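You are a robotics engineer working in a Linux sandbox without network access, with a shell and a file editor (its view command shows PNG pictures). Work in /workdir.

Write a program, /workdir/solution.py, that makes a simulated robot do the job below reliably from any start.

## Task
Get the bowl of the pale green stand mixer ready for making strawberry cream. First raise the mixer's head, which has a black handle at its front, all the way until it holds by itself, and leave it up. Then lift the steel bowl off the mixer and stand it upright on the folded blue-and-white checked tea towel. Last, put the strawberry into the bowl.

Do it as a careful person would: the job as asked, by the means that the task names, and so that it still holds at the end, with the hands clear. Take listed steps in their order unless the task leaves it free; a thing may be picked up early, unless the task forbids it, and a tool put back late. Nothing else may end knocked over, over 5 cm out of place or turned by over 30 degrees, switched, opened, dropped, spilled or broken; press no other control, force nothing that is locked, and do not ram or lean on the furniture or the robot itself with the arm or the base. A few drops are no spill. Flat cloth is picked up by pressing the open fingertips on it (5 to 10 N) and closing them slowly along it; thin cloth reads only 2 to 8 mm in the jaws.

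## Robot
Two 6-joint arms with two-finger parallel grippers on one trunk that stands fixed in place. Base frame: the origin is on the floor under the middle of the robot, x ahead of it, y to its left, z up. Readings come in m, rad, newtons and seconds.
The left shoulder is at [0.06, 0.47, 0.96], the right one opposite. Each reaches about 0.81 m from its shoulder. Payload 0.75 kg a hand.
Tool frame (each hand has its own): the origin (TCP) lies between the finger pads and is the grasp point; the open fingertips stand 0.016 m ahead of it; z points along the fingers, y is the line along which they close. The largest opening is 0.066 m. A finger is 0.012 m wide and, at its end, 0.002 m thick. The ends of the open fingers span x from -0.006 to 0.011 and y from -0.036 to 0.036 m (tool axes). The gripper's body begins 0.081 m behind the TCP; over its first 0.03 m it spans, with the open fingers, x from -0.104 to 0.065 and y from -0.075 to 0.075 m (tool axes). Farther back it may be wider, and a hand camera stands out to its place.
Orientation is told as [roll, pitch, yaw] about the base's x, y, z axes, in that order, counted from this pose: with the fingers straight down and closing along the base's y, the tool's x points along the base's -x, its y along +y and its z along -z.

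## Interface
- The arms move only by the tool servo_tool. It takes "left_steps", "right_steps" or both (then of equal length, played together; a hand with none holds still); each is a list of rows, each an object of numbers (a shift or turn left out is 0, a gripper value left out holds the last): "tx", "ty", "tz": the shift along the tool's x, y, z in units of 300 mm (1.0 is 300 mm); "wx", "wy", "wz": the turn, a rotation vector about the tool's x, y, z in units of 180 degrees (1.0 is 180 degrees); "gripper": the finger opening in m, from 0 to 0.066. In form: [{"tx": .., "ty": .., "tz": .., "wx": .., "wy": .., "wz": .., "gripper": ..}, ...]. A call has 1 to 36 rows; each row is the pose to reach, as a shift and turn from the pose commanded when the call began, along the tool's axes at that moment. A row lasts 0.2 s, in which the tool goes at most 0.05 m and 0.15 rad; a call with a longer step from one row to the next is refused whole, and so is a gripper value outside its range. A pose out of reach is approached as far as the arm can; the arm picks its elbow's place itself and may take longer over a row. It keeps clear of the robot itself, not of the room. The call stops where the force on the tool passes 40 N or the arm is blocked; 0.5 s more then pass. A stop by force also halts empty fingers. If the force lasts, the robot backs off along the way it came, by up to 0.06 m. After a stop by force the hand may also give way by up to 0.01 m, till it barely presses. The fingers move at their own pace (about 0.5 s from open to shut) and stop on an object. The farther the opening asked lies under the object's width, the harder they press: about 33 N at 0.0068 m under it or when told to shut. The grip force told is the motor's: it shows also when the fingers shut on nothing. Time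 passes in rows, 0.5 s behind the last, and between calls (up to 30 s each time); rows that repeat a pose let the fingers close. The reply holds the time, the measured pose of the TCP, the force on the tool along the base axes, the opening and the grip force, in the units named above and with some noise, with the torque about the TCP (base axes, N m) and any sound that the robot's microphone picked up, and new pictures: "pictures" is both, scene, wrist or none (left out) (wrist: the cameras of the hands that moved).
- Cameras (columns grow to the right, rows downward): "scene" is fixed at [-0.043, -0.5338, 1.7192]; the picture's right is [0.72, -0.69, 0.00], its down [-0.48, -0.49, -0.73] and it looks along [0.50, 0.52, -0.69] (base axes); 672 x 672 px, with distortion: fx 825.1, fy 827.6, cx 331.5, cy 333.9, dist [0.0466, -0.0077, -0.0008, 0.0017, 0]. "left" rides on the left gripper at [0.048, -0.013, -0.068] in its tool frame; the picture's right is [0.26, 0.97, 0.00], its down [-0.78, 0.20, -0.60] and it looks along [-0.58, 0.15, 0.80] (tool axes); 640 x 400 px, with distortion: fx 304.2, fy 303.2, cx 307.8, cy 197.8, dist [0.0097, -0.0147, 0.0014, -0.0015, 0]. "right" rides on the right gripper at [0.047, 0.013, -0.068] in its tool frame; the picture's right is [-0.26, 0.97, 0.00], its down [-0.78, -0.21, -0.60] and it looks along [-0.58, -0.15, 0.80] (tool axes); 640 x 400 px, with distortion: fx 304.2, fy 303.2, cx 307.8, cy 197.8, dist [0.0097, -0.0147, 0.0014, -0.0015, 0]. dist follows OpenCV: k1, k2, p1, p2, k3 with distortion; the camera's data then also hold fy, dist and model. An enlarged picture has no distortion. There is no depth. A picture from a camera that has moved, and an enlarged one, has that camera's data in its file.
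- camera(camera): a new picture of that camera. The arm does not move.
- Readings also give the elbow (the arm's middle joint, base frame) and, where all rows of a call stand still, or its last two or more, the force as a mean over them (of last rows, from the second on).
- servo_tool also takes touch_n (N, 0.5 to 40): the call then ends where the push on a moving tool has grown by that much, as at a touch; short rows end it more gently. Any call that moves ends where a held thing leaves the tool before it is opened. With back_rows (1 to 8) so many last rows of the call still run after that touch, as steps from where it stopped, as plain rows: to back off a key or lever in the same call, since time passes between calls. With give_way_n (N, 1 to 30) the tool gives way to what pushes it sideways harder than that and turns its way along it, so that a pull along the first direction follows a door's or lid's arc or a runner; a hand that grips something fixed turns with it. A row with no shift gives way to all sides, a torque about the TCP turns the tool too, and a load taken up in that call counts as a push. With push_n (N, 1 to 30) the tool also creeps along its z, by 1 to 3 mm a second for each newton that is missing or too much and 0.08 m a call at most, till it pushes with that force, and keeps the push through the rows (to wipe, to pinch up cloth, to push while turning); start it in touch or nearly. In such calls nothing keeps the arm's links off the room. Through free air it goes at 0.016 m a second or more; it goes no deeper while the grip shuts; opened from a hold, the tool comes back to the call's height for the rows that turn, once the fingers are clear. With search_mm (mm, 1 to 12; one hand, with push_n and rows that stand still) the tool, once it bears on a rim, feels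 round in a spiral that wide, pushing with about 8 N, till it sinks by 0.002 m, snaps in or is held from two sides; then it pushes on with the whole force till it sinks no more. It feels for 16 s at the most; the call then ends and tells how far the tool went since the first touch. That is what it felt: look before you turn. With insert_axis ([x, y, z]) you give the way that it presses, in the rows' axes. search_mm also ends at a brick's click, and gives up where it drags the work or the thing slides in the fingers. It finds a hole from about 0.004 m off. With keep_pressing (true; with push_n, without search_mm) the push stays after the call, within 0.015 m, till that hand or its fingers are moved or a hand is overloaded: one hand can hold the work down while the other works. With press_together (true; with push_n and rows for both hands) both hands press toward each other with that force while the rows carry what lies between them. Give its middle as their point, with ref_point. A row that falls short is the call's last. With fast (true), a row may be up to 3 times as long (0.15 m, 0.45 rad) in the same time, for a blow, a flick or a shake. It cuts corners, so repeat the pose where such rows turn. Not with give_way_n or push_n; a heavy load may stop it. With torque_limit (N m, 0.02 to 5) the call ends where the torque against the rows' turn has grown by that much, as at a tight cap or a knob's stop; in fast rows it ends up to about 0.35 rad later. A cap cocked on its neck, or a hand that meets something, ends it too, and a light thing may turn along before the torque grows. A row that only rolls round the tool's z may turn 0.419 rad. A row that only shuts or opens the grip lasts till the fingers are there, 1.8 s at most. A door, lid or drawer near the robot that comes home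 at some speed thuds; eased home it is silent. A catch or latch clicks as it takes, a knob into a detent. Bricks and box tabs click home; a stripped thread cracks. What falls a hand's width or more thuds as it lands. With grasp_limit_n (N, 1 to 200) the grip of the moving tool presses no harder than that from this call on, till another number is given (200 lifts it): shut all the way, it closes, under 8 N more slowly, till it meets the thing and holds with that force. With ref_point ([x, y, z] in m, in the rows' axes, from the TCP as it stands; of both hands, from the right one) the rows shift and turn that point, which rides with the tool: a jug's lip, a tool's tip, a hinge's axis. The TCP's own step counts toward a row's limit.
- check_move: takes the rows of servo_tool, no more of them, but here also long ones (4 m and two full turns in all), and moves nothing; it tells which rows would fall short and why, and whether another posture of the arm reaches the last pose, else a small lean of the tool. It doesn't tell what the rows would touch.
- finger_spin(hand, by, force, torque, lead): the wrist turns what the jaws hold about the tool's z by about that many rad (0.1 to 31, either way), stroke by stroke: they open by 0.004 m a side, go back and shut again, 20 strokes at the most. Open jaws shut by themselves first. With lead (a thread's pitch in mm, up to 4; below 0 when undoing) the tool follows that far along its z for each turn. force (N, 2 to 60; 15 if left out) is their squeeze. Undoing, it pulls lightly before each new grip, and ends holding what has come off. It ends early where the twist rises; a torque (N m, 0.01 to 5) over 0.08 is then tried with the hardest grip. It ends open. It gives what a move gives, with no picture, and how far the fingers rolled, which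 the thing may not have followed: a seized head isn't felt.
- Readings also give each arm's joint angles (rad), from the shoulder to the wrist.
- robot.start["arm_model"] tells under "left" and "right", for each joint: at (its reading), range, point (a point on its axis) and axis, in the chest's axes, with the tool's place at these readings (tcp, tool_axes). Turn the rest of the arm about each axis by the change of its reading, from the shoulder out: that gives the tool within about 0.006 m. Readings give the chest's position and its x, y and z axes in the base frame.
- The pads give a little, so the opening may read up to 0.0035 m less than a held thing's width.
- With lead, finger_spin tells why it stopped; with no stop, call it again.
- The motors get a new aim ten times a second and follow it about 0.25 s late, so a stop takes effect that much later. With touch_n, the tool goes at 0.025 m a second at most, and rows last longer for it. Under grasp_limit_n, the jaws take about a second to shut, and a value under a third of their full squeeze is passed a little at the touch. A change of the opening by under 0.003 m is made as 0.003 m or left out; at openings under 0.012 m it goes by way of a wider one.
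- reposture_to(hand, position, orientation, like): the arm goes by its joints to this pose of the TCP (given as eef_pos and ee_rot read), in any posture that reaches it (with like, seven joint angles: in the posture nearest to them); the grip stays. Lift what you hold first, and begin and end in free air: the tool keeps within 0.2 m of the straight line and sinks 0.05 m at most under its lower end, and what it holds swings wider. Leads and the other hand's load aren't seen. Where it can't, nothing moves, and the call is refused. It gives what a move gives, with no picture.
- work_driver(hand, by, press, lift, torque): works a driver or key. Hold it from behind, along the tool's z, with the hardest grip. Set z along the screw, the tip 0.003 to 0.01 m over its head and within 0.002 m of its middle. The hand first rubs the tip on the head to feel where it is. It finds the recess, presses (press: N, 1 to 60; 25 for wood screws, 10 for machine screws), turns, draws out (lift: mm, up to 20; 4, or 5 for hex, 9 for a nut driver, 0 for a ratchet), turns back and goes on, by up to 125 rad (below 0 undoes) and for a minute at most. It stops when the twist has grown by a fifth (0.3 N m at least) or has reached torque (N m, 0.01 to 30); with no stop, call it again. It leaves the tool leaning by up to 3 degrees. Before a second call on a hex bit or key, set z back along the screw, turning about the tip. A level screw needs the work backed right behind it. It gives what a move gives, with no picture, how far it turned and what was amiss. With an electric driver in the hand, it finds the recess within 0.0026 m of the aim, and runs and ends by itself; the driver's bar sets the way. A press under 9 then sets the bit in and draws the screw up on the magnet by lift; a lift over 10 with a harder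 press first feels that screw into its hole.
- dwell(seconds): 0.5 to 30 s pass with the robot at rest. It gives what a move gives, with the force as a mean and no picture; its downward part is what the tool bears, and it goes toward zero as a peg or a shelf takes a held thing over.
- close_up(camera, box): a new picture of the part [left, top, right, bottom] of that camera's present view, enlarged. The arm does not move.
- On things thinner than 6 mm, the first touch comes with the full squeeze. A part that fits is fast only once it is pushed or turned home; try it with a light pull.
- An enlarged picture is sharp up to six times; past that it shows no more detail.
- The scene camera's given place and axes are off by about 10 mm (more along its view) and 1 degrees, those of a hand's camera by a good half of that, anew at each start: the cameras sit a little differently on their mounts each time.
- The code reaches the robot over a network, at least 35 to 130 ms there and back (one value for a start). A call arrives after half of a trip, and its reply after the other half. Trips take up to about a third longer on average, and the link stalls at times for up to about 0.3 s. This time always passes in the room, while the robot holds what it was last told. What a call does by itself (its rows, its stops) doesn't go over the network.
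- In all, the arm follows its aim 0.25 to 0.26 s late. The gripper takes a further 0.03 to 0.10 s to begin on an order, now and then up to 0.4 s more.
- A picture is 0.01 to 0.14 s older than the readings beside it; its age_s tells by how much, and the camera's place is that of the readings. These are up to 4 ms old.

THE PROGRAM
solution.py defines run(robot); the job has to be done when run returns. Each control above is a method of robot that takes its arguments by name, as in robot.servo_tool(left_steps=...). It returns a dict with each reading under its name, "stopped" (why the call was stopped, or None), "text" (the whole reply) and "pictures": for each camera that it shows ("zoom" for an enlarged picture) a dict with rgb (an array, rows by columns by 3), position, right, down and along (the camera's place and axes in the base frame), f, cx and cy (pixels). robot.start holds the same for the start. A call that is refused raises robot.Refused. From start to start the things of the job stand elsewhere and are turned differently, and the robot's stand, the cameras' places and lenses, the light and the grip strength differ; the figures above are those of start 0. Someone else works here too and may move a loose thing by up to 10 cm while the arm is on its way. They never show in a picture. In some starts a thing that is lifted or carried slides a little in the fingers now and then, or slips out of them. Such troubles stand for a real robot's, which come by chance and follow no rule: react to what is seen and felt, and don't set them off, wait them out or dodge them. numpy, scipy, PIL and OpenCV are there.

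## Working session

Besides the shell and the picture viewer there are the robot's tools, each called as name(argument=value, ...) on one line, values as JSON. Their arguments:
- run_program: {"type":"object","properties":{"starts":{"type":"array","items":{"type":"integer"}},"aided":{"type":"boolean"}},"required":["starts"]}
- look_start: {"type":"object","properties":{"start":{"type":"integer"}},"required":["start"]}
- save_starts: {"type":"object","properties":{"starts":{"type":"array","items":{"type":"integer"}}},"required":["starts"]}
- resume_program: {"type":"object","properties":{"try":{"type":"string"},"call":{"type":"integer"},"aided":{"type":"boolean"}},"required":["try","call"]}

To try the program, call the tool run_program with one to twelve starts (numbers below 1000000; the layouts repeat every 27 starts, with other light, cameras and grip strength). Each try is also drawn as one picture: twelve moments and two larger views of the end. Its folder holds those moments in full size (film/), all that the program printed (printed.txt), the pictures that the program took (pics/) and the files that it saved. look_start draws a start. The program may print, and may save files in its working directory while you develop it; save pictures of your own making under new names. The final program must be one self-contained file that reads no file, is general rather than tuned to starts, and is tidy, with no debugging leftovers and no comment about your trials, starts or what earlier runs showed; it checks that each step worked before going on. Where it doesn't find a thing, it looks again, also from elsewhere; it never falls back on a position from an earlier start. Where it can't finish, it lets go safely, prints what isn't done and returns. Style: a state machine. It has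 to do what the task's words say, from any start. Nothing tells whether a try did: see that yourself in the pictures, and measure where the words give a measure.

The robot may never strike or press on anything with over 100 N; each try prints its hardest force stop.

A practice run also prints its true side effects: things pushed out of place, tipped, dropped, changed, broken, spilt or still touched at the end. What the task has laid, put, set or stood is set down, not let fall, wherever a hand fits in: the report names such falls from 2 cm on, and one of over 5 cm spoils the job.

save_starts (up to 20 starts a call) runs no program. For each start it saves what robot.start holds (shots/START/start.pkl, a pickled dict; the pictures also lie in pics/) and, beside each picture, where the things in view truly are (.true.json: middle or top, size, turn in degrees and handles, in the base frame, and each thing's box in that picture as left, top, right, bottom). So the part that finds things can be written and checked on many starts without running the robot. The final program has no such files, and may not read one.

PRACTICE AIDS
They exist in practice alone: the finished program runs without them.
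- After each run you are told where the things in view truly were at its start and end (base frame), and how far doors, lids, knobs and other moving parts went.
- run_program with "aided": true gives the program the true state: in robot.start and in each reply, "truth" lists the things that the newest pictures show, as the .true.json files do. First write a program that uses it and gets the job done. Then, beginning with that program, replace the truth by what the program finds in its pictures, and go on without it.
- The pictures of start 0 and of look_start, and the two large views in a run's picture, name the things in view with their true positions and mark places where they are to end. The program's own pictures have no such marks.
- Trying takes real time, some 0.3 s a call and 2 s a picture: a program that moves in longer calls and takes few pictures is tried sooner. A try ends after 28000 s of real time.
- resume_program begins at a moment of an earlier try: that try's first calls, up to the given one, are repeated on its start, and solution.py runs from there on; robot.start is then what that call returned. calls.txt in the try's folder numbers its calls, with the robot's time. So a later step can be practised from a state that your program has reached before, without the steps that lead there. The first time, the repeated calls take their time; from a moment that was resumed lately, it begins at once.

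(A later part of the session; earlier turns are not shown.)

View /tmp/a.png

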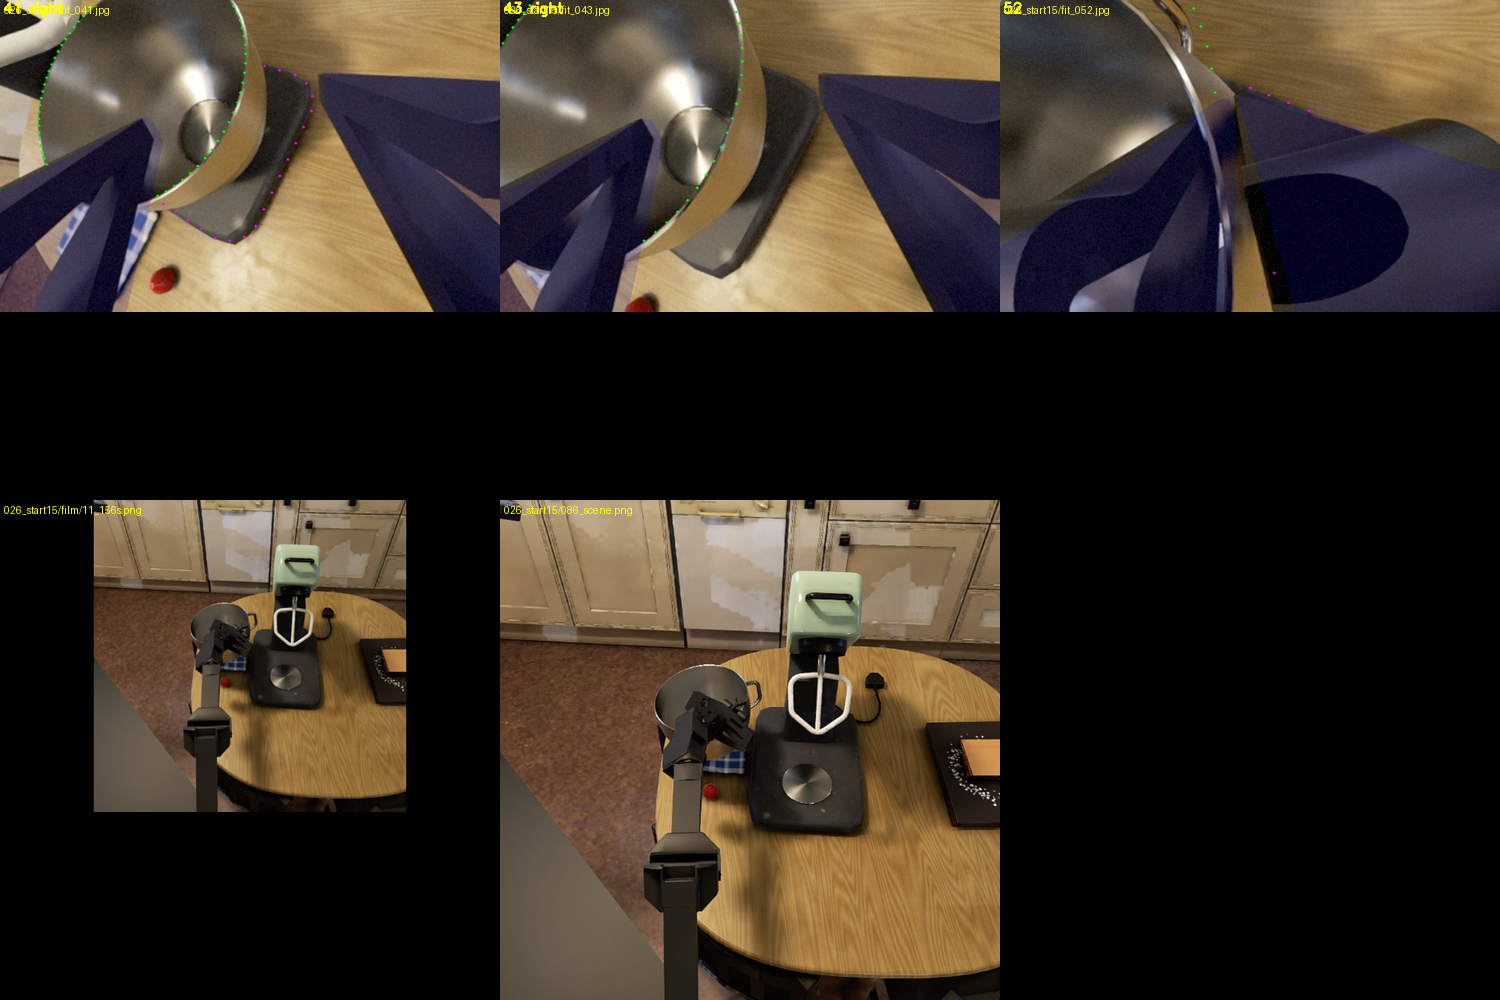

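```bash
cd /workdir/dev && wc -l *.py && cat build.sh && cat a_base.py b_shapes.py c_view.py
```

```text
   141 a_base.py
     6 an10.py
    16 an5.py
    18 an5b.py
    28 an8.py
    15 an9.py
    52 b_shapes.py
   204 c_view.py
    12 col.py
   237 d_arm.py
    23 e1.py
    24 e2.py
    19 e3.py
    26 e4.py
    22 e5.py
   204 e_world.py
   239 f_plan.py
    90 fit2.py
    39 fit3.py
    52 fit_head.py
   240 g_job.py
    22 geo.py
    14 grid.py
    82 kin.py
    22 ov.py
    15 p1.py
     9 p2.py
    17 p3.py
    19 t1.py
    10 t2.py
    10 t3.py
    14 t4.py
     6 t5.py
     7 t6.py
    12 t7.py
    30 util.py
    42 vis.py
     1 x0.py
    14 x1.py
    19 x2.py
    11 x3.py
    29 x4.py
    30 x5.py
    14 x6.py
    81 z_dev.py
  2237 total
#!/bin/bash
# build.sh [final] | build.sh dev [extra.py] [state.pkl first_state]
cd /workdir/dev
cat a_base.py b_shapes.py c_view.py d_arm.py e_world.py f_plan.py g_job.py > ../solution.py
if [ "$1" = dev ]; then cat z_dev.py >> ../solution.py; [ -n "$2" ] && [ "$2" != - ] && cat $2 >> ../solution.py
 if [ -n "$3" ]; then echo "RESUME='$(base64 -w0 $3)'; FIRST='$4'" >> ../solution.py; fi; fi
python -m py_compile ../solution.py
import copy
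import itertools

import cv2
import numpy as np
from scipy.spatial import ConvexHull
from scipy.spatial.transform import Rotation

# ---------------------------------------------------------------- geometry

UP = np.array([0.0, 0.0, 1.0])
FLAT = np.array([1.0, 1.0, 0.0])
DEG = np.pi / 180
norm, inv = np.linalg.norm, np.linalg.inv


def unit(v):
    return np.asarray(v, float) / norm(v)


def turn(vector):
    """Rotation matrix of a rotation vector."""
    return cv2.Rodrigues(np.asarray(vector, float))[0]


def turn_vector(matrix):
    return cv2.Rodrigues(np.ascontiguousarray(matrix))[0].ravel()


def about_y(a):
    return np.array([[np.cos(a), 0, np.sin(a)], [0, 1, 0], [-np.sin(a), 0, np.cos(a)]])


def about_z(a):
    return np.array([[np.cos(a), -np.sin(a), 0], [np.sin(a), np.cos(a), 0], [0, 0, 1]])


def heading(a):
    return np.array([np.cos(a), np.sin(a), 0.0])


def azimuth(v):
    return np.arctan2(v[1], v[0])


def tool_axes(pointing, closing):
    """Tool orientation with the fingers along `pointing`, closing as near `closing` as possible."""
    z = unit(pointing)
    y = unit(closing - z * (z @ closing))
    return np.column_stack([np.cross(y, z), y, z])


def pose(position=(0, 0, 0), axes=np.eye(3)):
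    matrix = np.eye(4)
    matrix[:3, :3], matrix[:3, 3] = axes, position
    return matrix


def placed(matrix, points):
    return np.asarray(points) @ matrix[:3, :3].T + matrix[:3, 3]


def shifted(matrix, shift):
    return pose(matrix[:3, 3] + shift, matrix[:3, :3])


def nudged(matrix, x):
    """A pose shifted by x[:3] and turned by x[3:] about its own origin."""
    return pose(matrix[:3, 3] + x[:3], turn(x[3:]) @ matrix[:3, :3])


def gap(a, b):
    """The nudge that takes pose a to pose b."""
    return np.r_[b[:3, 3] - a[:3, 3], turn_vector(b[:3, :3] @ a[:3, :3].T)]


def mirrored(points):
    return np.vstack([points, np.array(points) * [1, -1, 1]])


def ring(radius, z, count=32):
    return np.array([heading(a) * radius + UP * z for a in np.arange(count) * 2 * np.pi / count])


def lattice(xs, ys, zs, pitch):
    ticks = [np.linspace(a, b, int(np.ceil((b - a) / pitch)) + 1) for a, b in (xs, ys, zs)]
    return np.array(np.meshgrid(*ticks)).reshape(3, -1).T


class Solid:
    """The convex hull of some points."""

    def __init__(self, points):
        self.points = np.asarray(points, float)
        self.hull = ConvexHull(self.points)
        self.planes = np.unique(self.hull.equations.round(6), axis=0)

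    def distance(self, points):
        """A lower bound of each point's distance; negative inside."""
        return (points @ self.planes[:, :3].T + self.planes[:, 3]).max(-1)

    def hides(self, eye, points, margin=0.0):
        """Whether the solid, grown by margin, lies between the eye and each point."""
        start = self.planes[:, :3] @ eye + self.planes[:, 3] - margin
        slope = (points - eye) @ self.planes[:, :3].T
        t = -start / np.where(np.abs(slope) < 1e-9, 1e-9, slope)
        enter = np.where(slope < 0, t, 0).max(1)
        leave = np.where(slope >= 0, t, 1).min(1)
        return enter < leave

    def outline(self, eye, pitch):
        """Points of the silhouette, with its direction and the outward normal at each."""
        faces = self.hull.equations
        seen = faces[:, :3] @ eye + faces[:, 3] > 0
        rows = []
        for face, corner in zip(*np.nonzero(seen[:, None] & ~seen[self.hull.neighbors])):
            a, b = self.points[np.delete(self.hull.simplices[face], corner)]
            outward = faces[face, :3] + faces[self.hull.neighbors[face, corner], :3]
            count = max(1, round(norm(b - a) / pitch))
            rows += [(a + (b - a) * (k + 0.5) / count, unit(b - a), outward) for k in range(count)]
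        return np.array(rows).reshape(-1, 3, 3)


def tube_outline(path, radius, eye, pitch):
    """Like Solid.outline, for a round rod bent along a path."""
    rows = []
    for a, b in zip(path[:-1], path[1:]):
        count = max(1, round(norm(b - a) / pitch))
        for k in range(count):
            middle = a + (b - a) * (k + 0.5) / count
            across = unit(np.cross(b - a, middle - eye))
            rows += [(middle + s * radius * across, unit(b - a), s * across) for s in (1, -1)]
    return np.array(rows)


def circle_outline(middle, radius):
    """Like Solid.outline, for a circle round the z axis of a pose."""
    outward = ring(1.0, 0.0, 90) @ middle[:3, :3].T
    return np.stack([middle[:3, 3] + radius * outward, np.cross(middle[:3, 2], outward), outward], 1)


# ---------------------------------------------------------------- shapes (m)
# All work is laid out in the mixer's frame: origin on the head's hinge, x toward the handle, z up.

HEAD = mirrored([
    (-0.0307, 0.046, 0.028), (-0.026, 0.0523, 0.029), (-0.0334, 0.0584, 0.1), (-0.0335, 0.042, 0.114),
    (0.001, 0.0544, -0.003), (0.005, 0.0622, 0.0006), (-0.005, 0.0625, 0.109), (-0.021, 0.0565, 0.1156),
    (0.225, 0.0543, 0.116), (0.219, 0.062, 0.111), (0.25, 0.0555, -0.0037), (0.251, 0.0639, 0.002),
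    (0.2665, 0.059, 0.075), (0.269, 0.04, -0.0032), (0.2703, 0.0562, 0.0033), (0.2744, 0.0488, 0.0768)])
HANDLE = np.array([(x, y, 0.056) for x, y in (
    (0.277, -0.034), (0.293, -0.034), (0.299, -0.0315), (0.3015, -0.0255),
    (0.3015, 0.0255), (0.299, 0.0315), (0.293, 0.034), (0.277, 0.034))])
HANDLE_RADIUS = 0.005
HEAD_TRAVEL = 50 * DEG
BEATER = mirrored([(x, y, z) for x in (0.2, 0.21)
                   for y, z in ((0.026, -0.17), (0.055, -0.125), (0.06, -0.065), (0.01, -0.04))])
HUB = np.vstack([ring(0.048, z, 12) for z in (0, -0.024)]) + [0.205, 0, 0]
COLUMN = mirrored([(x, 0.055, z) for x in (-0.035, 0.08) for z in (-0.2, 0)])
FOOT = mirrored([(x, y - inset, z) for z, inset in ((-0.233, 0.006), (-0.215, 0), (-0.197, 0.011))
                 for x, y in ((-0.038 + inset, 0.095), (-0.008, 0.124), (0.282, 0.124), (0.312 - inset, 0.095))])
TABLE = -0.233
USUAL_TABLE_HEIGHT = 0.75

# The bowl is placed by the middle of its rim; its wall is given as (radius, height).
SEAT = np.array([0.205, 0.0, -0.042])
BOWL_WALL = np.array([(0.1, 0), (0.0985, -0.045), (0.09, -0.085), (0.072, -0.117), (0.047, -0.14), (0, -0.14)])
BOWL = np.vstack([ring(r, z, 20) for r, z in BOWL_WALL[:-1]] + [ring(0.055, -0.15, 12)])
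BOWL_HANDLE = np.array([(0, y, z) for y in (0.11, 0.125, 0.137) for z in (-0.015, -0.05, -0.085)])
BOWL_RADIUS, BOWL_HEIGHT, BOWL_DEPTH = 0.0985, 0.15, 0.14
TOWEL_SIDE, TOWEL_HEIGHT = 0.158, 0.017
TOWEL = lattice((-TOWEL_SIDE / 2, TOWEL_SIDE / 2), (-TOWEL_SIDE / 2, TOWEL_SIDE / 2), (0.005, 0.01), 1)
BERRY_RADIUS, BERRY_HEIGHT = 0.017, 0.036

# The hand in its tool frame: rail, both cameras and the wrist motor; then one shut finger, and its outline.
HAND_BODY = np.vstack([lattice((-0.019, 0.019), (-0.075, 0.075), (-0.095, -0.07), 0.02),
                       lattice((0.041, 0.064), (-0.024, 0.024), (-0.09, -0.068), 0.025),
                       lattice((-0.112, -0.036), (-0.021, 0.021), (-0.133, -0.095), 0.026),
                       lattice((-0.036, 0.02), (-0.025, 0.025), (-0.22, -0.095), 0.032)])
FINGER = np.array([(x, y, z) for z, xs, ys in (
    (0.016, (-0.003, 0.009), (0, 0.002)), (0, (-0.009, 0.013), (0.0015, 0.009)),
    (-0.015, (-0.015, 0.016), (0.003, 0.016)), (-0.03, (-0.022, 0.02), (0.0045, 0.023)),
    (-0.045, (-0.027, 0.028), (0.006, 0.026)), (-0.06, (-0.02, 0.02), (0.007, 0.026))) for x in xs for y in ys])
FINGER_WEDGE = np.array([
    (-0.0013, 0, 0.016), (0.0084, 0, 0.016), (-0.003, 0.002, 0.016), (0.0084, 0.0016, 0.016),
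    (-0.0279, 0.0069, -0.06), (0.025, 0.0302, -0.06), (-0.0142, 0.0369, -0.06), (0.0234, 0.0346, -0.06)])
OPEN = 0.066


def fingers(opening, shape=FINGER):
    """The two fingers' points, one row of them for each finger."""
    return mirrored(shape + [0, opening / 2, 0]).reshape(2, -1, 3)


# ---------------------------------------------------------------- pictures


def camera_pose(picture):
    return pose(picture["position"], np.column_stack([picture[k] for k in ("right", "down", "along")]))


class View:
    """A picture seen from a camera pose, with the pixels marked that the robot's own parts hide."""

    def __init__(self, picture, camera, occluders=()):
        self.camera, self.eye = camera, camera[:3, 3]
        self.focal = np.array([picture["f"], picture.get("fy", picture["f"])])
        self.centre = np.array([picture["cx"], picture["cy"]])
        self.distortion = np.array(picture.get("dist", np.zeros(5)), float)
        r, g, b = cv2.split(cv2.GaussianBlur(np.asarray(picture["rgb"], np.float32), (0, 0), 0.7))
        self.maps = {"green": 8 * (g - 0.77 * r - 0.23 * b) / (g + 25), "dark": -np.sqrt(g) / 4,
                     "blue": 1.5 * np.log((b + 20) / (r + 20)), "red": np.log((r + 15) / (np.maximum(g, b) + 15))}
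        self.gradients = {}
        self.hidden = np.zeros(g.shape, np.uint8)
        for points in occluders:
            points = points[(points - self.eye) @ camera[:3, 2] > 0.004]
            if len(points) > 2:
                cv2.fillConvexPoly(self.hidden, cv2.convexHull(self.project(points).astype(np.int32)), 1)
        self.hidden = cv2.dilate(self.hidden, np.ones((9, 9)))

    def seen_from(self, camera):
        other = copy.copy(self)
        other.camera, other.eye = camera, camera[:3, 3]
        return other

    def moved(self, x, centre):
        """The same picture, its camera shifted by x[:3] and turned by x[3:] about a centre."""
        return self.seen_from(nudged(pose(centre), x) @ shifted(self.camera, -centre))

    def project(self, points):
        local = (np.asarray(points) - self.eye) @ self.camera[:3, :3]
        x, y = np.moveaxis(local[..., :2] / np.maximum(local[..., 2:], 1e-3), -1, 0)
        k1, k2, p1, p2 = self.distortion[:4]
        r = x * x + y * y
        bent = np.stack([x * (k1 * r + k2 * r * r) + 2 * p1 * x * y + p2 * (r + 2 * x * x),
                         y * (k1 * r + k2 * r * r) + 2 * p2 * x * y + p1 * (r + 2 * y * y)], -1)
        return (np.stack([x, y], -1) + bent * (r < 2.5)[..., None]) * self.focal + self.centre

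    def rays(self, pixels):
        matrix = np.array([[self.focal[0], 0, self.centre[0]], [0, self.focal[1], self.centre[1]], [0, 0, 1]])
        flat = cv2.undistortPoints(np.asarray(pixels, float).reshape(-1, 1, 2), matrix, self.distortion)
        rays = np.insert(flat.reshape(-1, 2), 2, 1.0, axis=1) @ self.camera[:3, :3].T
        return rays / norm(rays, axis=1, keepdims=True)

    def at_height(self, pixels, z):
        rays = self.rays(pixels)
        return self.eye + rays * ((z - self.eye[2]) / np.minimum(rays[:, 2], -1e-3))[:, None]

    def shows(self, points, border=0):
        """Whether each point falls inside the picture and beside the fingers, or within a border of it."""
        u, v = self.project(points).T
        height, width = self.hidden.shape
        inside = (np.minimum(u, v) > 3 - border) & (u < width - 4 + border) & (v < height - 4 + border)
        hidden = self.hidden[np.clip(v, 0, height - 1).astype(int), np.clip(u, 0, width - 1).astype(int)]
        return inside & ((points - self.eye) @ self.camera[:3, 2] > 0.015) & ((hidden == 0) | (border > 0))

    def normals(self, rows):
        """An outline's outward normals in the picture."""
        pixels = self.project(rows[:, 0])
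        along, outward = (self.project(rows[:, 0] + 1e-4 * rows[:, k]) - pixels for k in (1, 2))
        normals = along[:, ::-1] * [1, -1]
        return normals * (np.where((outward * normals).sum(1) < 0, -1, 1) / (norm(normals, axis=1) + 1e-12))[:, None]

    def gradient(self, name, blur):
        """A map's blurred gradient, scaled so that an edge gives its contrast. Hidden pixels are left out."""
        if (name, blur) not in self.gradients:
            seen = cv2.erode(1 - self.hidden, np.ones((3, 3))).astype(np.float32)
            self.gradients[name, blur] = [
                cv2.GaussianBlur(cv2.Sobel(self.maps[name], -1, dx, 1 - dx) * seen, (0, 0), blur) * blur * 0.31
                for dx in (1, 0)]
        return self.gradients[name, blur]

    def edge_score(self, cue, pixels, normals, blur):
        """How well an outline lies on edges, for many placings of it (pixels: points, 2, placings).

        The cue names the map that is higher inside the outline; "any" takes a step in either direction.
        """
        u, v = pixels[:, 0].astype(np.float32), pixels[:, 1].astype(np.float32)

        def step(name):
            gx, gy = (cv2.remap(g, u, v, cv2.INTER_LINEAR) for g in self.gradient(name, blur))
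            return -gx * normals[:, :1] - gy * normals[:, 1:]

        contrast = np.hypot(step("dark"), step("blue")) if cue == "any" else np.maximum(step(cue), 0)
        hidden = cv2.remap(self.hidden, u, v, cv2.INTER_NEAREST, borderValue=1)
        return np.where(hidden, 0.3, firmness(0.6 * contrast)).sum(0)

    def edge_contrast(self, cue, pixels, normals, reach):
        """Contrast of an edge on each normal, for offsets from -reach to reach in half pixels."""
        half = 3 if cue == "any" else 5
        offsets = np.arange(-2 * reach - half, 2 * reach + half + 1) / 2
        u, v = np.moveaxis(pixels[:, None] + normals[:, None] * offsets[:, None], -1, 0).astype(np.float32)
        kernel = np.r_[1:half + 1, 0, -half:0][None] / (half * (half + 1) / 2)

        def step(name):
            line = cv2.remap(self.maps[name], u, v, cv2.INTER_LINEAR, borderMode=cv2.BORDER_REPLICATE)
            return cv2.filter2D(line, -1, kernel)[:, half:-half]

        contrast = 2 * np.hypot(step("dark"), step("blue")) if cue == "any" else np.maximum(step(cue), 0)
        return contrast * (cv2.remap(self.hidden, u, v, cv2.INTER_NEAREST, borderValue=1)[:, half:-half] == 0)


def firmness(contrast):
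    """How surely a step of that contrast is an edge, from 0 to 1."""
    return contrast * contrast / (contrast * contrast + 0.09)


class Fit:
    """Moves a view's camera so that known outlines fall on the picture's edges.

    outlines(view) gives {name: (cue, rows of point, direction, outward)}. The camera may move by
    spread @ z, z being about unit size, with turns taken about centre. Afterwards x is that move, view the
    moved view and found[name] the number of outline points that lie on an edge, out of tried[name].
    """

    def __init__(self, view, outlines, spread, centre):
        self.start, self.outlines, self.spread, self.centre = view, outlines, spread, centre
        self.z = np.zeros(spread.shape[1])
        self.knowledge = np.zeros((len(self.z), len(self.z)))
        self.found, self.tried = {}, {}
        chance = np.random.default_rng(0)
        reach = 130
        while reach > 9:
            reach = 0.4 * self.search(reach, chance)
        for reach in (6, 4, 3, 3):
            self.refine(reach)
        self.x = spread @ self.z
        self.view = view.moved(self.x, centre)

    def linearise(self, border):
        """For each outline: its name, cue, pixels, their outward normals and how z shifts them."""
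        view = self.start.moved(self.spread @ self.z, self.centre)
        others = [self.start.moved(self.spread @ (self.z + d), self.centre) for d in np.eye(len(self.z)) * 1e-3]
        parts = []
        for name, (cue, rows) in self.outlines(view).items():
            self.found[name] = self.tried[name] = 0
            rows = rows[view.shows(rows[:, 0], border)]
            if len(rows):
                points = rows[:, 0]
                pixels = view.project(points)
                shifts = np.stack([(v.project(points) - pixels) * 1e3 for v in others], -1)
                parts.append((name, cue, pixels, view.normals(rows), shifts))
        return parts

    def search(self, reach, chance):
        """Coarse step: samples camera moves and narrows in on those that put most outline on edges."""
        parts = self.linearise(int(reach / 2))
        if not parts:
            return 0
        shifts = np.vstack([part[4] for part in parts])
        moment = np.einsum("nak,nal->kl", shifts, shifts) / len(shifts)
        reach = min(reach, 3 * np.sqrt(np.linalg.eigvalsh(moment)[-1]))
        blur = max(1.5, reach / 10)
        mean = np.zeros(len(self.z))
        cover = inv(0.5 * np.eye(len(mean)) + moment / (0.6 * reach) ** 2)
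        for count in (2500, 800, 500, 500):
            steps = np.vstack([mean, chance.multivariate_normal(mean, cover, count)])
            score = sum(self.start.edge_score(cue, pixels[..., None] + shift @ steps.T, normals, blur)
                        for _, cue, pixels, normals, shift in parts)
            best = steps[np.argsort(0.004 * ((steps + self.z) ** 2).sum(1) - score / len(shifts))[:20]]
            mean, cover = best[0], np.atleast_2d(np.cov(best.T)) + 0.05 * cover
        self.z = self.z + mean
        return reach

    def refine(self, reach):
        """Fine step: robust least squares on the nearest edges."""
        parts = self.linearise(0)
        if not parts:
            return
        names = np.concatenate([[part[0]] * len(part[2]) for part in parts])
        contrast = np.vstack([self.start.edge_contrast(cue, pixels, normals, reach)
                              for _, cue, pixels, normals, _ in parts])
        slope = np.vstack([np.einsum("na,nak->nk", normals, shifts) for *_, normals, shifts in parts])
        offsets = np.arange(-2 * reach, 2 * reach + 1) / 2
        peak = contrast.max(1)
        near = np.abs(offsets - offsets[(contrast * (1 - 0.04 * np.abs(offsets))).argmax(1)][:, None]) <= 2
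        weight = near * np.maximum(contrast - 0.6 * peak[:, None], 0) + 1e-9
        miss, sure = weight @ offsets / weight.sum(1), firmness(peak)
        step = np.zeros(len(self.z))
        for _ in range(4):
            trust = 0.06 * sure * (sure > 0.3) / (1 + ((miss - slope @ step) / (reach / 3)) ** 2)
            self.knowledge = slope.T @ (slope * trust[:, None])
            step = np.linalg.solve(self.knowledge + np.eye(len(step)), slope.T @ (trust * miss) - self.z)
        self.z = self.z + step
        on_edge = (sure > 0.4) & (np.abs(miss - slope @ step) < 1.8)
        for name in self.found:
            self.found[name], self.tried[name] = int(on_edge[names == name].sum()), int((names == name).sum())

    def carry(self, thing):
        """Where a thing is if it has moved, and not the camera."""
        return self.start.camera @ inv(self.view.camera) @ thing

    def holds(self, name, least, share=0.5):
        """Whether enough of an outline, or with None of all of them, lies on edges."""
        names = [n for n in self.found if name in (n, None)]
        return sum(self.found[n] for n in names) >= max(least, share * sum(self.tried[n] for n in names))
```

```bash
cd /workdir/dev && cat d_arm.py e_world.py
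```

```text
# ---------------------------------------------------------------- the arms

UPPER_ARM, FOREARM, HAND_LENGTH, ELBOW_OFFSET = 0.3059, 0.3, 0.2, 0.196
JOINT_LOW = np.array([-2.93, -1.7, 0.4, -2.93, -1.72, -2.93])
JOINT_HIGH = np.array([2.93, 1.12, 2.98, 2.93, 2.08, 2.93])
STRAIGHT_ELBOW, STRAIGHT_ELBOW_LADEN = 1.1, 1.55
SOFTNESS = np.array([1, 1, 1, 2, 2, 2])
LINK_RADIUS = 0.035


class Trouble(Exception):
    """A step did not work out."""


def linkage(q):
    """Elbow, wrist and tool pose for six joint angles, counted from the shoulder."""
    swivel = about_z(q[0])
    forearm = swivel @ about_y(q[1] + q[2])
    elbow = swivel @ about_y(q[1] + ELBOW_OFFSET)[:, 2] * UPPER_ARM
    wrist = elbow + forearm[:, 2] * FOREARM
    axes = forearm @ about_z(q[3]) @ about_y(q[4]) @ about_z(q[5])
    return elbow, wrist, pose(wrist + axes[:, 2] * HAND_LENGTH, axes)


def postures(tool):
    """The joint angles that put the tool at a pose counted from the shoulder."""
    wrist = tool[:3, 3] - tool[:3, 2] * HAND_LENGTH
    cosine = (wrist @ wrist - UPPER_ARM ** 2 - FOREARM ** 2) / (2 * UPPER_ARM * FOREARM)
    if abs(cosine) > 1:
        return []
    bend = np.arccos(cosine)
    lean = np.arctan2(norm(wrist[:2]), wrist[2]) - np.arctan2(FOREARM * np.sin(bend), UPPER_ARM + FOREARM * cosine)
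    m = (about_z(azimuth(wrist)) @ about_y(lean + bend)).T @ tool[:3, :3]
    options = [np.array([azimuth(wrist), lean - ELBOW_OFFSET, bend + ELBOW_OFFSET, azimuth(s * m[:, 2]),
                         s * np.arccos(np.clip(m[2, 2], -1, 1)), np.arctan2(s * m[2, 1], -s * m[2, 0])])
               for s in (1, -1)]
    return [q for q in options if (q > JOINT_LOW).all() and (q < JOINT_HIGH).all()]


def nearest_posture(tool, q):
    return min(postures(tool), key=lambda option: np.abs(option - q).sum(), default=None)


def droop(q):
    """How far each motor's aim lies from its joint when the empty arm rests."""
    return np.array([0, 0.0126 - 0.07 * norm(linkage(q)[1][:2]), 0.003, 0, -0.006, 0])


def in_strokes(path, straight, hold_tip):
    """A path in which a nearly straight arm turns shoulder and elbow only both up or both down.

    Turning against each other, their friction would read as a collision. The wrist keeps the hand's
    orientation through the strokes, or with hold_tip its place.
    """
    def bent_to(q, pair):
        wrist, tool = linkage(np.r_[q[0], pair, q[3:]])[1], linkage(q)[2]
        axes = tool[:3, :3]
        if hold_tip:
            axes = turn(np.cross(axes[:, 2], unit(tool[:3, 3] - wrist))) @ axes
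        posture = nearest_posture(pose(wrist + axes[:, 2] * HAND_LENGTH, axes), q)
        return posture if posture is not None and np.abs(posture - q).max() < 0.3 else np.r_[q[0], pair, q[3:]]

    fine = [q for a, b in zip(path, path[1:]) for q in np.linspace(a, b, int(np.abs(b - a).max() / 0.015) + 2)[1:]]
    result, last = [path[0]], path[0]
    for k, q in enumerate(fine, 1):
        if q[2] > straight:
            result.append(q)
        elif k == len(fine) or (np.abs(q - last) > [0.06, 0.03, 0.05, 0.15, 0.15, 0.15]).any():
            pair = result[-1][1:3]
            rising, sinking = (q[1:3] - pair).min() < -0.007, (q[1:3] - pair).max() > 0.007
            if rising:
                pair = np.minimum(q[1:3], pair - 0.005)
                result.append(bent_to((last + q) / 2 if sinking else q, pair))
            if sinking or not rising:
                result.append(bent_to(q, np.maximum(q[1:3], pair + 0.005) if sinking else pair))
        else:
            continue
        last = q
    return result


class Arm:
    """One arm. Joint angles are the true ones and poses lie in the mixer's frame, as far as both are known."""

    def __init__(self, robot, side, estimate):
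        self.robot, self.side, self.estimate = robot, side, estimate
        self.shoulder = np.add(robot.start["chest position"], robot.start["arm_model"][side]["point"][1])
        self.read(robot.start)
        self.rest = self.reading.copy()
        self.mount = inv(pose(self.shoulder) @ linkage(self.reading)[2]) @ camera_pose(robot.start["pictures"][side])
        self.calibrated = False
        self.aim = self.reading + droop(self.reading)
        self.sag, self.load = np.zeros(6), np.zeros(6)
        self.straight = STRAIGHT_ELBOW

    def read(self, reply):
        self.reading = np.delete(reply[self.side + "_joint angles"], 2)
        if self.side == "left":
            self.reading *= [-1, 1, 1, -1, 1, -1]
        self.opening, self.force = reply[self.side + "_width"], np.array(reply[self.side + "_wrist_force"])

    @property
    def joints(self):
        return self.reading + self.estimate[self.side]

    @property
    def root(self):
        return self.estimate.base @ pose(self.shoulder)

    @property
    def tool(self):
        return self.tool_at(self.joints)

    def tool_at(self, q):
        return self.root @ linkage(q)[2]

    def parts(self, q):
        """The tool pose and the centre line of the links."""
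        elbow, wrist, tool = linkage(q)
        line = np.vstack([np.linspace(0.5 * elbow, elbow, 4), np.linspace(elbow, wrist, 8)[1:]])
        return self.root @ tool, placed(self.root, line)

    def silhouettes(self):
        """Point sets whose hulls cover the arm."""
        tool, line = self.parts(self.joints)
        box = lattice(*[(-LINK_RADIUS, LINK_RADIUS)] * 3, 1)
        return [np.vstack([line[a] + box, line[b] + box]) for a, b in ((0, 3), (3, -1))] + [
            placed(tool, HAND_BODY), placed(tool, fingers(self.opening).reshape(-1, 3))]

    def postures(self, tool):
        return postures(inv(self.root) @ tool)

    def trace(self, tools, q):
        """Joint angles for a run of nearby poses, going on from q; None if the arm cannot follow them."""
        path = []
        for tool in tools:
            nearest = nearest_posture(inv(self.root) @ tool, q)
            if nearest is None or np.abs(nearest - q).max() > 0.9:
                return None
            path.append(nearest)
            q = nearest
        return path

    def command(self, rows, **options):
        try:
            reply = self.robot.servo_tool(**{self.side + "_steps": rows}, **options)
        except self.robot.Refused as refusal:
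            raise Trouble(f"the {self.side} arm refused a move: {refusal}")
        self.read(reply)
        return reply

    def resting_aim(self, q):
        return q + droop(q) + self.sag + self.load

    def dead_band(self, q):
        """How much more or less a motor has to be asked for before its joint slides."""
        shoulder = 0.004 + 0.034 * norm(linkage(q)[1][:2]) + 0.2 * min(abs(self.load[1]), 0.04)
        return np.array([0.003, shoulder, 0.008, 0.003, 0.005, 0.003])

    def aims_for(self, path):
        """Motor aims for a path of readings, each joint led through its dead band, and each joint's last way."""
        turning_point, band = self.reading, self.dead_band(self.reading)
        slack = np.clip(self.aim - self.resting_aim(self.reading), -band, band)
        way, aims = np.zeros(6), [self.aim]
        for last, goal in zip(path, path[1:]):
            for q in np.linspace(last, goal, int(np.abs(goal - last).max() / 0.02) + 2)[1:]:
                moving = (np.abs(q - turning_point) > 0.0025) | ((q - turning_point) * way > 0)
                way = np.where(moving, np.sign(q - turning_point), way)
                turning_point = np.where(moving, q, turning_point)
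                if q[2] < self.straight and moving[1] != moving[2]:
                    way[1:3] = way[1] if moving[1] else way[2]
                aim = self.resting_aim(q) + np.where(way == 0, slack, self.dead_band(q) * way)
                aims += list(np.linspace(aims[-1], aim, 5)[1:])
        return aims, way

    def follow(self, aims, pace):
        """Plays motor aims as rows of servo_tool; False if the move was stopped."""
        tools = [linkage(aim)[2] for aim in aims]
        steps = [np.r_[norm(gap(a, b).reshape(2, 3), axis=1) / [0.036, 0.11], np.abs(q - p) / 0.14].max()
                 for a, b, p, q in zip(tools, tools[1:], aims, aims[1:])]
        paces = [min(pace, 0.4) if aim[2] < self.straight else pace for aim in aims[1:]]
        length = np.cumsum(np.r_[0, np.divide(steps, paces)])
        marks = np.searchsorted(length, np.linspace(0, length[-1], int(length[-1]) + 2)[1:])
        origin = tools[0]
        for first in range(0, len(marks), 36):
            part = marks[first:first + 36]
            rows = [gap(pose(), inv(origin) @ tools[mark]) / np.repeat([0.3, np.pi], 3) for mark in part]
            reply = self.command([dict(zip(("tx", "ty", "tz", "wx", "wy", "wz"), row.tolist())) for row in rows])
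            self.aim, origin = aims[part[-1]], tools[part[-1]]
            if reply["stopped"]:
                self.aim = self.reading.copy()
                return False
        return True

    def play(self, path, pace=1.0, loaded=False, hold_tip=False):
        """Moves through a list of joint angles and notes the sag, or the load; False if the move was stopped."""
        readings = [self.reading] + [q - self.estimate[self.side] for q in path]
        aims, way = self.aims_for(in_strokes(readings, self.straight, hold_tip))
        if not self.follow(aims, pace):
            return False
        lead, band = self.aim - self.resting_aim(self.reading), self.dead_band(self.reading)
        if np.abs(lead).max() > 0.15:
            other = nearest_posture(linkage(self.aim)[2], self.reading)
            self.aim = self.aim if other is None else other
            return True
        surplus = lead - np.where(way == 0, np.clip(lead, -band, band), band * way)
        if loaded:
            self.load = self.load + surplus
        else:
            self.sag = self.sag + surplus
        return True

    def rates(self, direction, point=(0, 0, 0)):
        """How fast each joint carries a point of the hand in a direction."""
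        return np.array([(placed(self.tool_at(self.joints + d), point) - placed(self.tool, point)) @ direction
                         for d in np.eye(6) * 1e-4]) * 1e4

    def direct_load(self, direction, most):
        """Turns the lead that bears a load into one that presses in that direction only, and no longer than most."""
        rates = self.rates(direction)
        length = min(rates @ self.load, most - rates @ (self.sag + droop(self.reading)))
        self.load = SOFTNESS * rates * length / (rates @ (SOFTNESS * rates))

    @property
    def stretching_force(self):
        """The part of the force reading that points away from the shoulder."""
        return self.force @ unit(linkage(self.reading)[1])

    def unload(self):
        """Stops bearing on what the hand holds."""
        self.load = np.zeros(6)
        self.follow(list(np.linspace(self.aim, self.resting_aim(self.reading), 12)), 0.4)

    def grip(self, opening, **options):
        self.command([{"gripper": opening}] * 3, **options)


# ---------------------------------------------------------------- what is known


class Estimate:
    """A Kalman filter for the mixer's place and for how far the joint readings and the cameras are off."""

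    JOINTS = [0.025] * 3 + [0.045] * 3
    HAND_CAMERA = [0.0055] * 3 + [0.007] * 3
    SPREADS = {"left": JOINTS, "right": JOINTS, "left camera": HAND_CAMERA, "right camera": HAND_CAMERA,
               "scene camera": [0.009, 0.009, 0.012] + [0.012] * 3, "mixer": [0.02] * 3 + [0, 0, 0.07]}

    def __init__(self):
        self.slices = {name: slice(6 * k, 6 * k + 6) for k, name in enumerate(self.SPREADS)}
        self.x = np.zeros(6 * len(self.slices))
        self.cover = np.diag(np.ravel(list(self.SPREADS.values())) ** 2)
        self.guess_mixer(pose())

    def __getitem__(self, name):
        return self.x[self.slices[name]]

    def guess_mixer(self, mixer):
        self.mixer, self.base = mixer, inv(mixer)

    def loosen(self, name, share):
        part = self.slices[name]
        self.cover[part, part] += np.diag(np.multiply(self.SPREADS[name], share) ** 2)

    def with_error(self, name, camera):
        return camera @ nudged(pose(), self[name + " camera"])

    def varied(self, change):
        other = copy.copy(self)
        other.x = self.x + change
        other.base = inv(nudged(self.mixer, other["mixer"]))
        return other

    def fit(self, view, camera, outlines, noise):
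        """Fits outlines to a view whose pose is camera(estimate); gives the fit and the estimate after it."""
        start = camera(self)
        slope = np.column_stack([gap(start, camera(self.varied(d))) for d in np.eye(len(self.x)) * 1e-4]) * 1e4
        before = slope @ self.cover @ slope.T + np.diag(np.repeat(noise, 3) ** 2)
        spread = np.linalg.cholesky(before)
        fit = Fit(view.seen_from(start), outlines, spread, start[:3, 3])
        after = spread @ inv(fit.knowledge + np.eye(6)) @ spread.T
        gain = self.cover @ slope.T @ inv(before)
        result = self.varied(gain @ fit.x)
        result.cover = self.cover - gain @ (before - after) @ gain.T
        return fit, result

    def adopt(self, other):
        self.__dict__.update(other.__dict__)


class World:
    """Where the things are, in the mixer's frame."""

    def __init__(self):
        self.column, self.foot = Solid(COLUMN), Solid(FOOT)
        self.set_head(0.0)
        self.set_bowl(pose(SEAT))
        self.towel = self.berry = None

    def set_head(self, angle):
        self.angle, self.head_pose = angle, pose(axes=about_y(-angle))
        rod = np.vstack([HANDLE + d * HANDLE_RADIUS for d in np.vstack([np.eye(3), -np.eye(3)])])
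        self.head, self.hub, self.beater, self.handle = (
            Solid(placed(self.head_pose, points)) for points in (HEAD, HUB, BEATER, rod))

    def set_bowl(self, rim):
        self.bowl, self.bowl_hull = rim, Solid(placed(rim, BOWL))

    def with_bowl(self, rim):
        other = copy.copy(self)
        other.set_bowl(rim)
        return other

    def in_sight(self, eye, points, but=None):
        solids = [s for s in (self.head, self.hub, self.column, self.foot, self.bowl_hull) if s is not but]
        return ~np.any([solid.hides(eye, points, -0.003) for solid in solids], 0)

    def outlines(self, *names):
        """A function that gives the named things' visible outlines for a view."""
        def for_view(view):
            eye, result = view.eye, {}
            for name in names:
                if name == "head":
                    cue, rows = "green", self.head.outline(eye, 0.006)
                elif name == "handle":
                    cue, rows = "dark", tube_outline(placed(self.head_pose, HANDLE), HANDLE_RADIUS, eye, 0.005)
                elif name == "foot":
                    cue, rows = "blue", self.foot.outline(eye, 0.025)
                elif name == "towel":
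                    cue, rows = "blue", Solid(placed(self.towel, TOWEL)).outline(eye, 0.008)
                else:
                    cue, rows = "any", circle_outline(self.bowl, BOWL_RADIUS)
                result[name] = cue, rows[self.in_sight(eye, rows[:, 0])]
            return result
        return for_view

    def clearance(self, points, bowl=True, handle=True, berry=True, level=True):
        """How far each point is from the nearest thing, but for those named as False."""
        solids = [self.head, self.hub, self.beater, self.column] + [self.handle] * handle + [self.foot] * level
        distances = [solid.distance(points) for solid in solids] + [points[:, 2] - TABLE] * level
        if bowl:
            local = placed(inv(self.bowl), points)
            section = np.column_stack([norm(local[:, :2], axis=1), local[:, 2]])[:, None] - BOWL_WALL[:-1]
            pieces = np.diff(BOWL_WALL, axis=0)
            share = np.clip((section * pieces).sum(2) / (pieces * pieces).sum(1), 0, 1)
            distances.append(norm(section - share[..., None] * pieces, axis=2).min(1))
            distances.append(norm(points[:, None] - placed(self.bowl, BOWL_HANDLE), axis=2).min(1) - 0.006)
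        if berry and self.berry is not None:
            distances.append(norm(points - self.berry, axis=1) - BERRY_RADIUS)
        return np.min(distances, 0)


# ---------------------------------------------------------------- finding things


def blobs(mask, least):
    """The pixels of each patch of a mask that has at least that many, the largest first."""
    count, labels, stats, _ = cv2.connectedComponentsWithStats(mask.astype(np.uint8))
    order = [k for k in 1 + np.argsort(-stats[1:, 4]) if stats[k, 4] >= least]
    return [np.argwhere(labels == k)[:, ::-1] for k in order[:8]]


def mixer_guesses(view, world):
    """Likely poses of the shut mixer, in the frame of the view's camera."""
    green = cv2.GaussianBlur(view.maps["green"], (0, 0), 2)
    level = (np.median(green) + 2 * np.percentile(green, 98.5)) / 3
    hinge_height = USUAL_TABLE_HEIGHT - TABLE
    outlines = world.outlines("head", "handle", "rim", "foot")
    shifts = lattice((-0.15, 0.15), (-0.08, 0.08), (0, 0), 0.01)
    guesses = []
    for pixels in blobs(green > level, 1200)[:2]:
        middle = view.at_height([pixels.mean(0)], hinge_height + 0.07)[0] * FLAT + UP * hinge_height
        blur = round(0.006 * view.focal[0] / norm(middle - view.eye)) + 1
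        for yaw in np.arange(0, 360, 10) * DEG:
            mixer = pose(middle - 0.12 * heading(yaw), about_z(yaw))
            local = view.seen_from(inv(mixer) @ view.camera)
            score = np.zeros(len(shifts))
            for cue, rows in outlines(local).values():
                if len(rows):
                    spots = local.project(rows[:, :1] + shifts).swapaxes(1, 2)
                    score += local.edge_score(cue, spots, local.normals(rows), blur) - 0.3 * len(rows)
            guesses.append((score.max(), mixer @ pose(shifts[score.argmax()])))
    guesses = [mixer for _, mixer in sorted(guesses, key=lambda guess: -guess[0])]
    return guesses[:4] + [mixer for mixer in guesses[4:] if mixer[:3, 0] @ guesses[0][:3, 0] < 0][:2]


def find_towel(view, world):
    """The towel's pose, or None. A square is matched to the checks in a plan view of the table."""
    cell, span = 0.004, 0.8
    grid = lattice((-span, span), (-span, span), (TABLE + 0.012, TABLE + 0.012), cell + 1e-9)
    side = round(np.sqrt(len(grid)))
    u, v = view.project(grid).astype(np.float32).T.reshape(2, side, side)
    blue, dark = (cv2.remap(view.maps[name], u, v, cv2.INTER_LINEAR) for name in ("blue", "dark"))
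    seen = view.shows(grid, 1)
    seen[seen] = world.in_sight(view.eye, grid[seen])
    seen, uncovered = seen.reshape(side, side), view.shows(grid).reshape(side, side)
    texture = cv2.blur(np.abs(blue - cv2.blur(blue, (7, 7))), (5, 5))
    checks = seen & (cv2.dilate(blue * seen, np.ones((5, 5))) > 0.25) & (texture > 0.1) & (cv2.blur(dark, (5, 5)) < -1.9)
    votes = np.where(checks, 1, -1.0 * (seen & uncovered)).astype(np.float32)
    best = (0.25 * (TOWEL_SIDE / cell) ** 2, None)
    offsets = lattice((-0.12, 0.12), (-0.12, 0.12), (0, 0), cell + 1e-9)
    for yaw in np.arange(0, 90, 7.5) * DEG:
        square = np.abs(offsets @ about_z(yaw)).max(1) < TOWEL_SIDE / 2
        score = cv2.filter2D(votes, -1, square.reshape(round(np.sqrt(len(square))), -1).astype(np.float32))
        if score.max() > best[0]:
            best = (score.max(), pose(grid[score.argmax()] * FLAT + UP * TABLE, about_z(yaw)))
    if best[1] is None:
        return None
    trial = copy.copy(world)
    trial.towel = best[1]
    spread = np.diag([0.008, 0.008, 0, 0, 0, 0.08])[:, [0, 1, 5]]
    fit = Fit(view, trial.outlines("towel"), spread, trial.towel[:3, 3])
    if fit.holds("towel", 20, 0.4):
        return fit.carry(trial.towel)
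    return trial.towel if best[0] > 0.7 * (TOWEL_SIDE / cell) ** 2 else None


def berry_sightings(view):
    """For each round red patch: the ray to its middle and its distance, were it the strawberry."""
    sightings = []
    for pixels in blobs(view.maps["red"] > 0.75, 30):
        rays = view.rays(cv2.convexHull(pixels.astype(np.int32))[:, 0])
        ray = unit(rays.mean(0))
        across = tool_axes(ray, view.camera[:3, 0])
        flat = (rays @ across)[:, :2].astype(np.float32) * 1000
        (x, y), radius = cv2.minEnclosingCircle(flat)
        area = cv2.contourArea(flat)
        if area > 1.3 * radius ** 2:
            sightings.append((unit(across @ [x, y, 1000]), 1000 * BERRY_RADIUS / np.sqrt(area / np.pi)))
    return sightings


def find_berry(view, world, floor=TABLE):
    """The middle of the strawberry, lying on a level at that height, or None."""
    for ray, distance in berry_sightings(view):
        length = (floor + 0.45 * BERRY_HEIGHT - view.eye[2]) / min(ray[2], -1e-3)
        if 0.75 < distance / length < 1.4:
            return view.eye + length * ray
    return None
```

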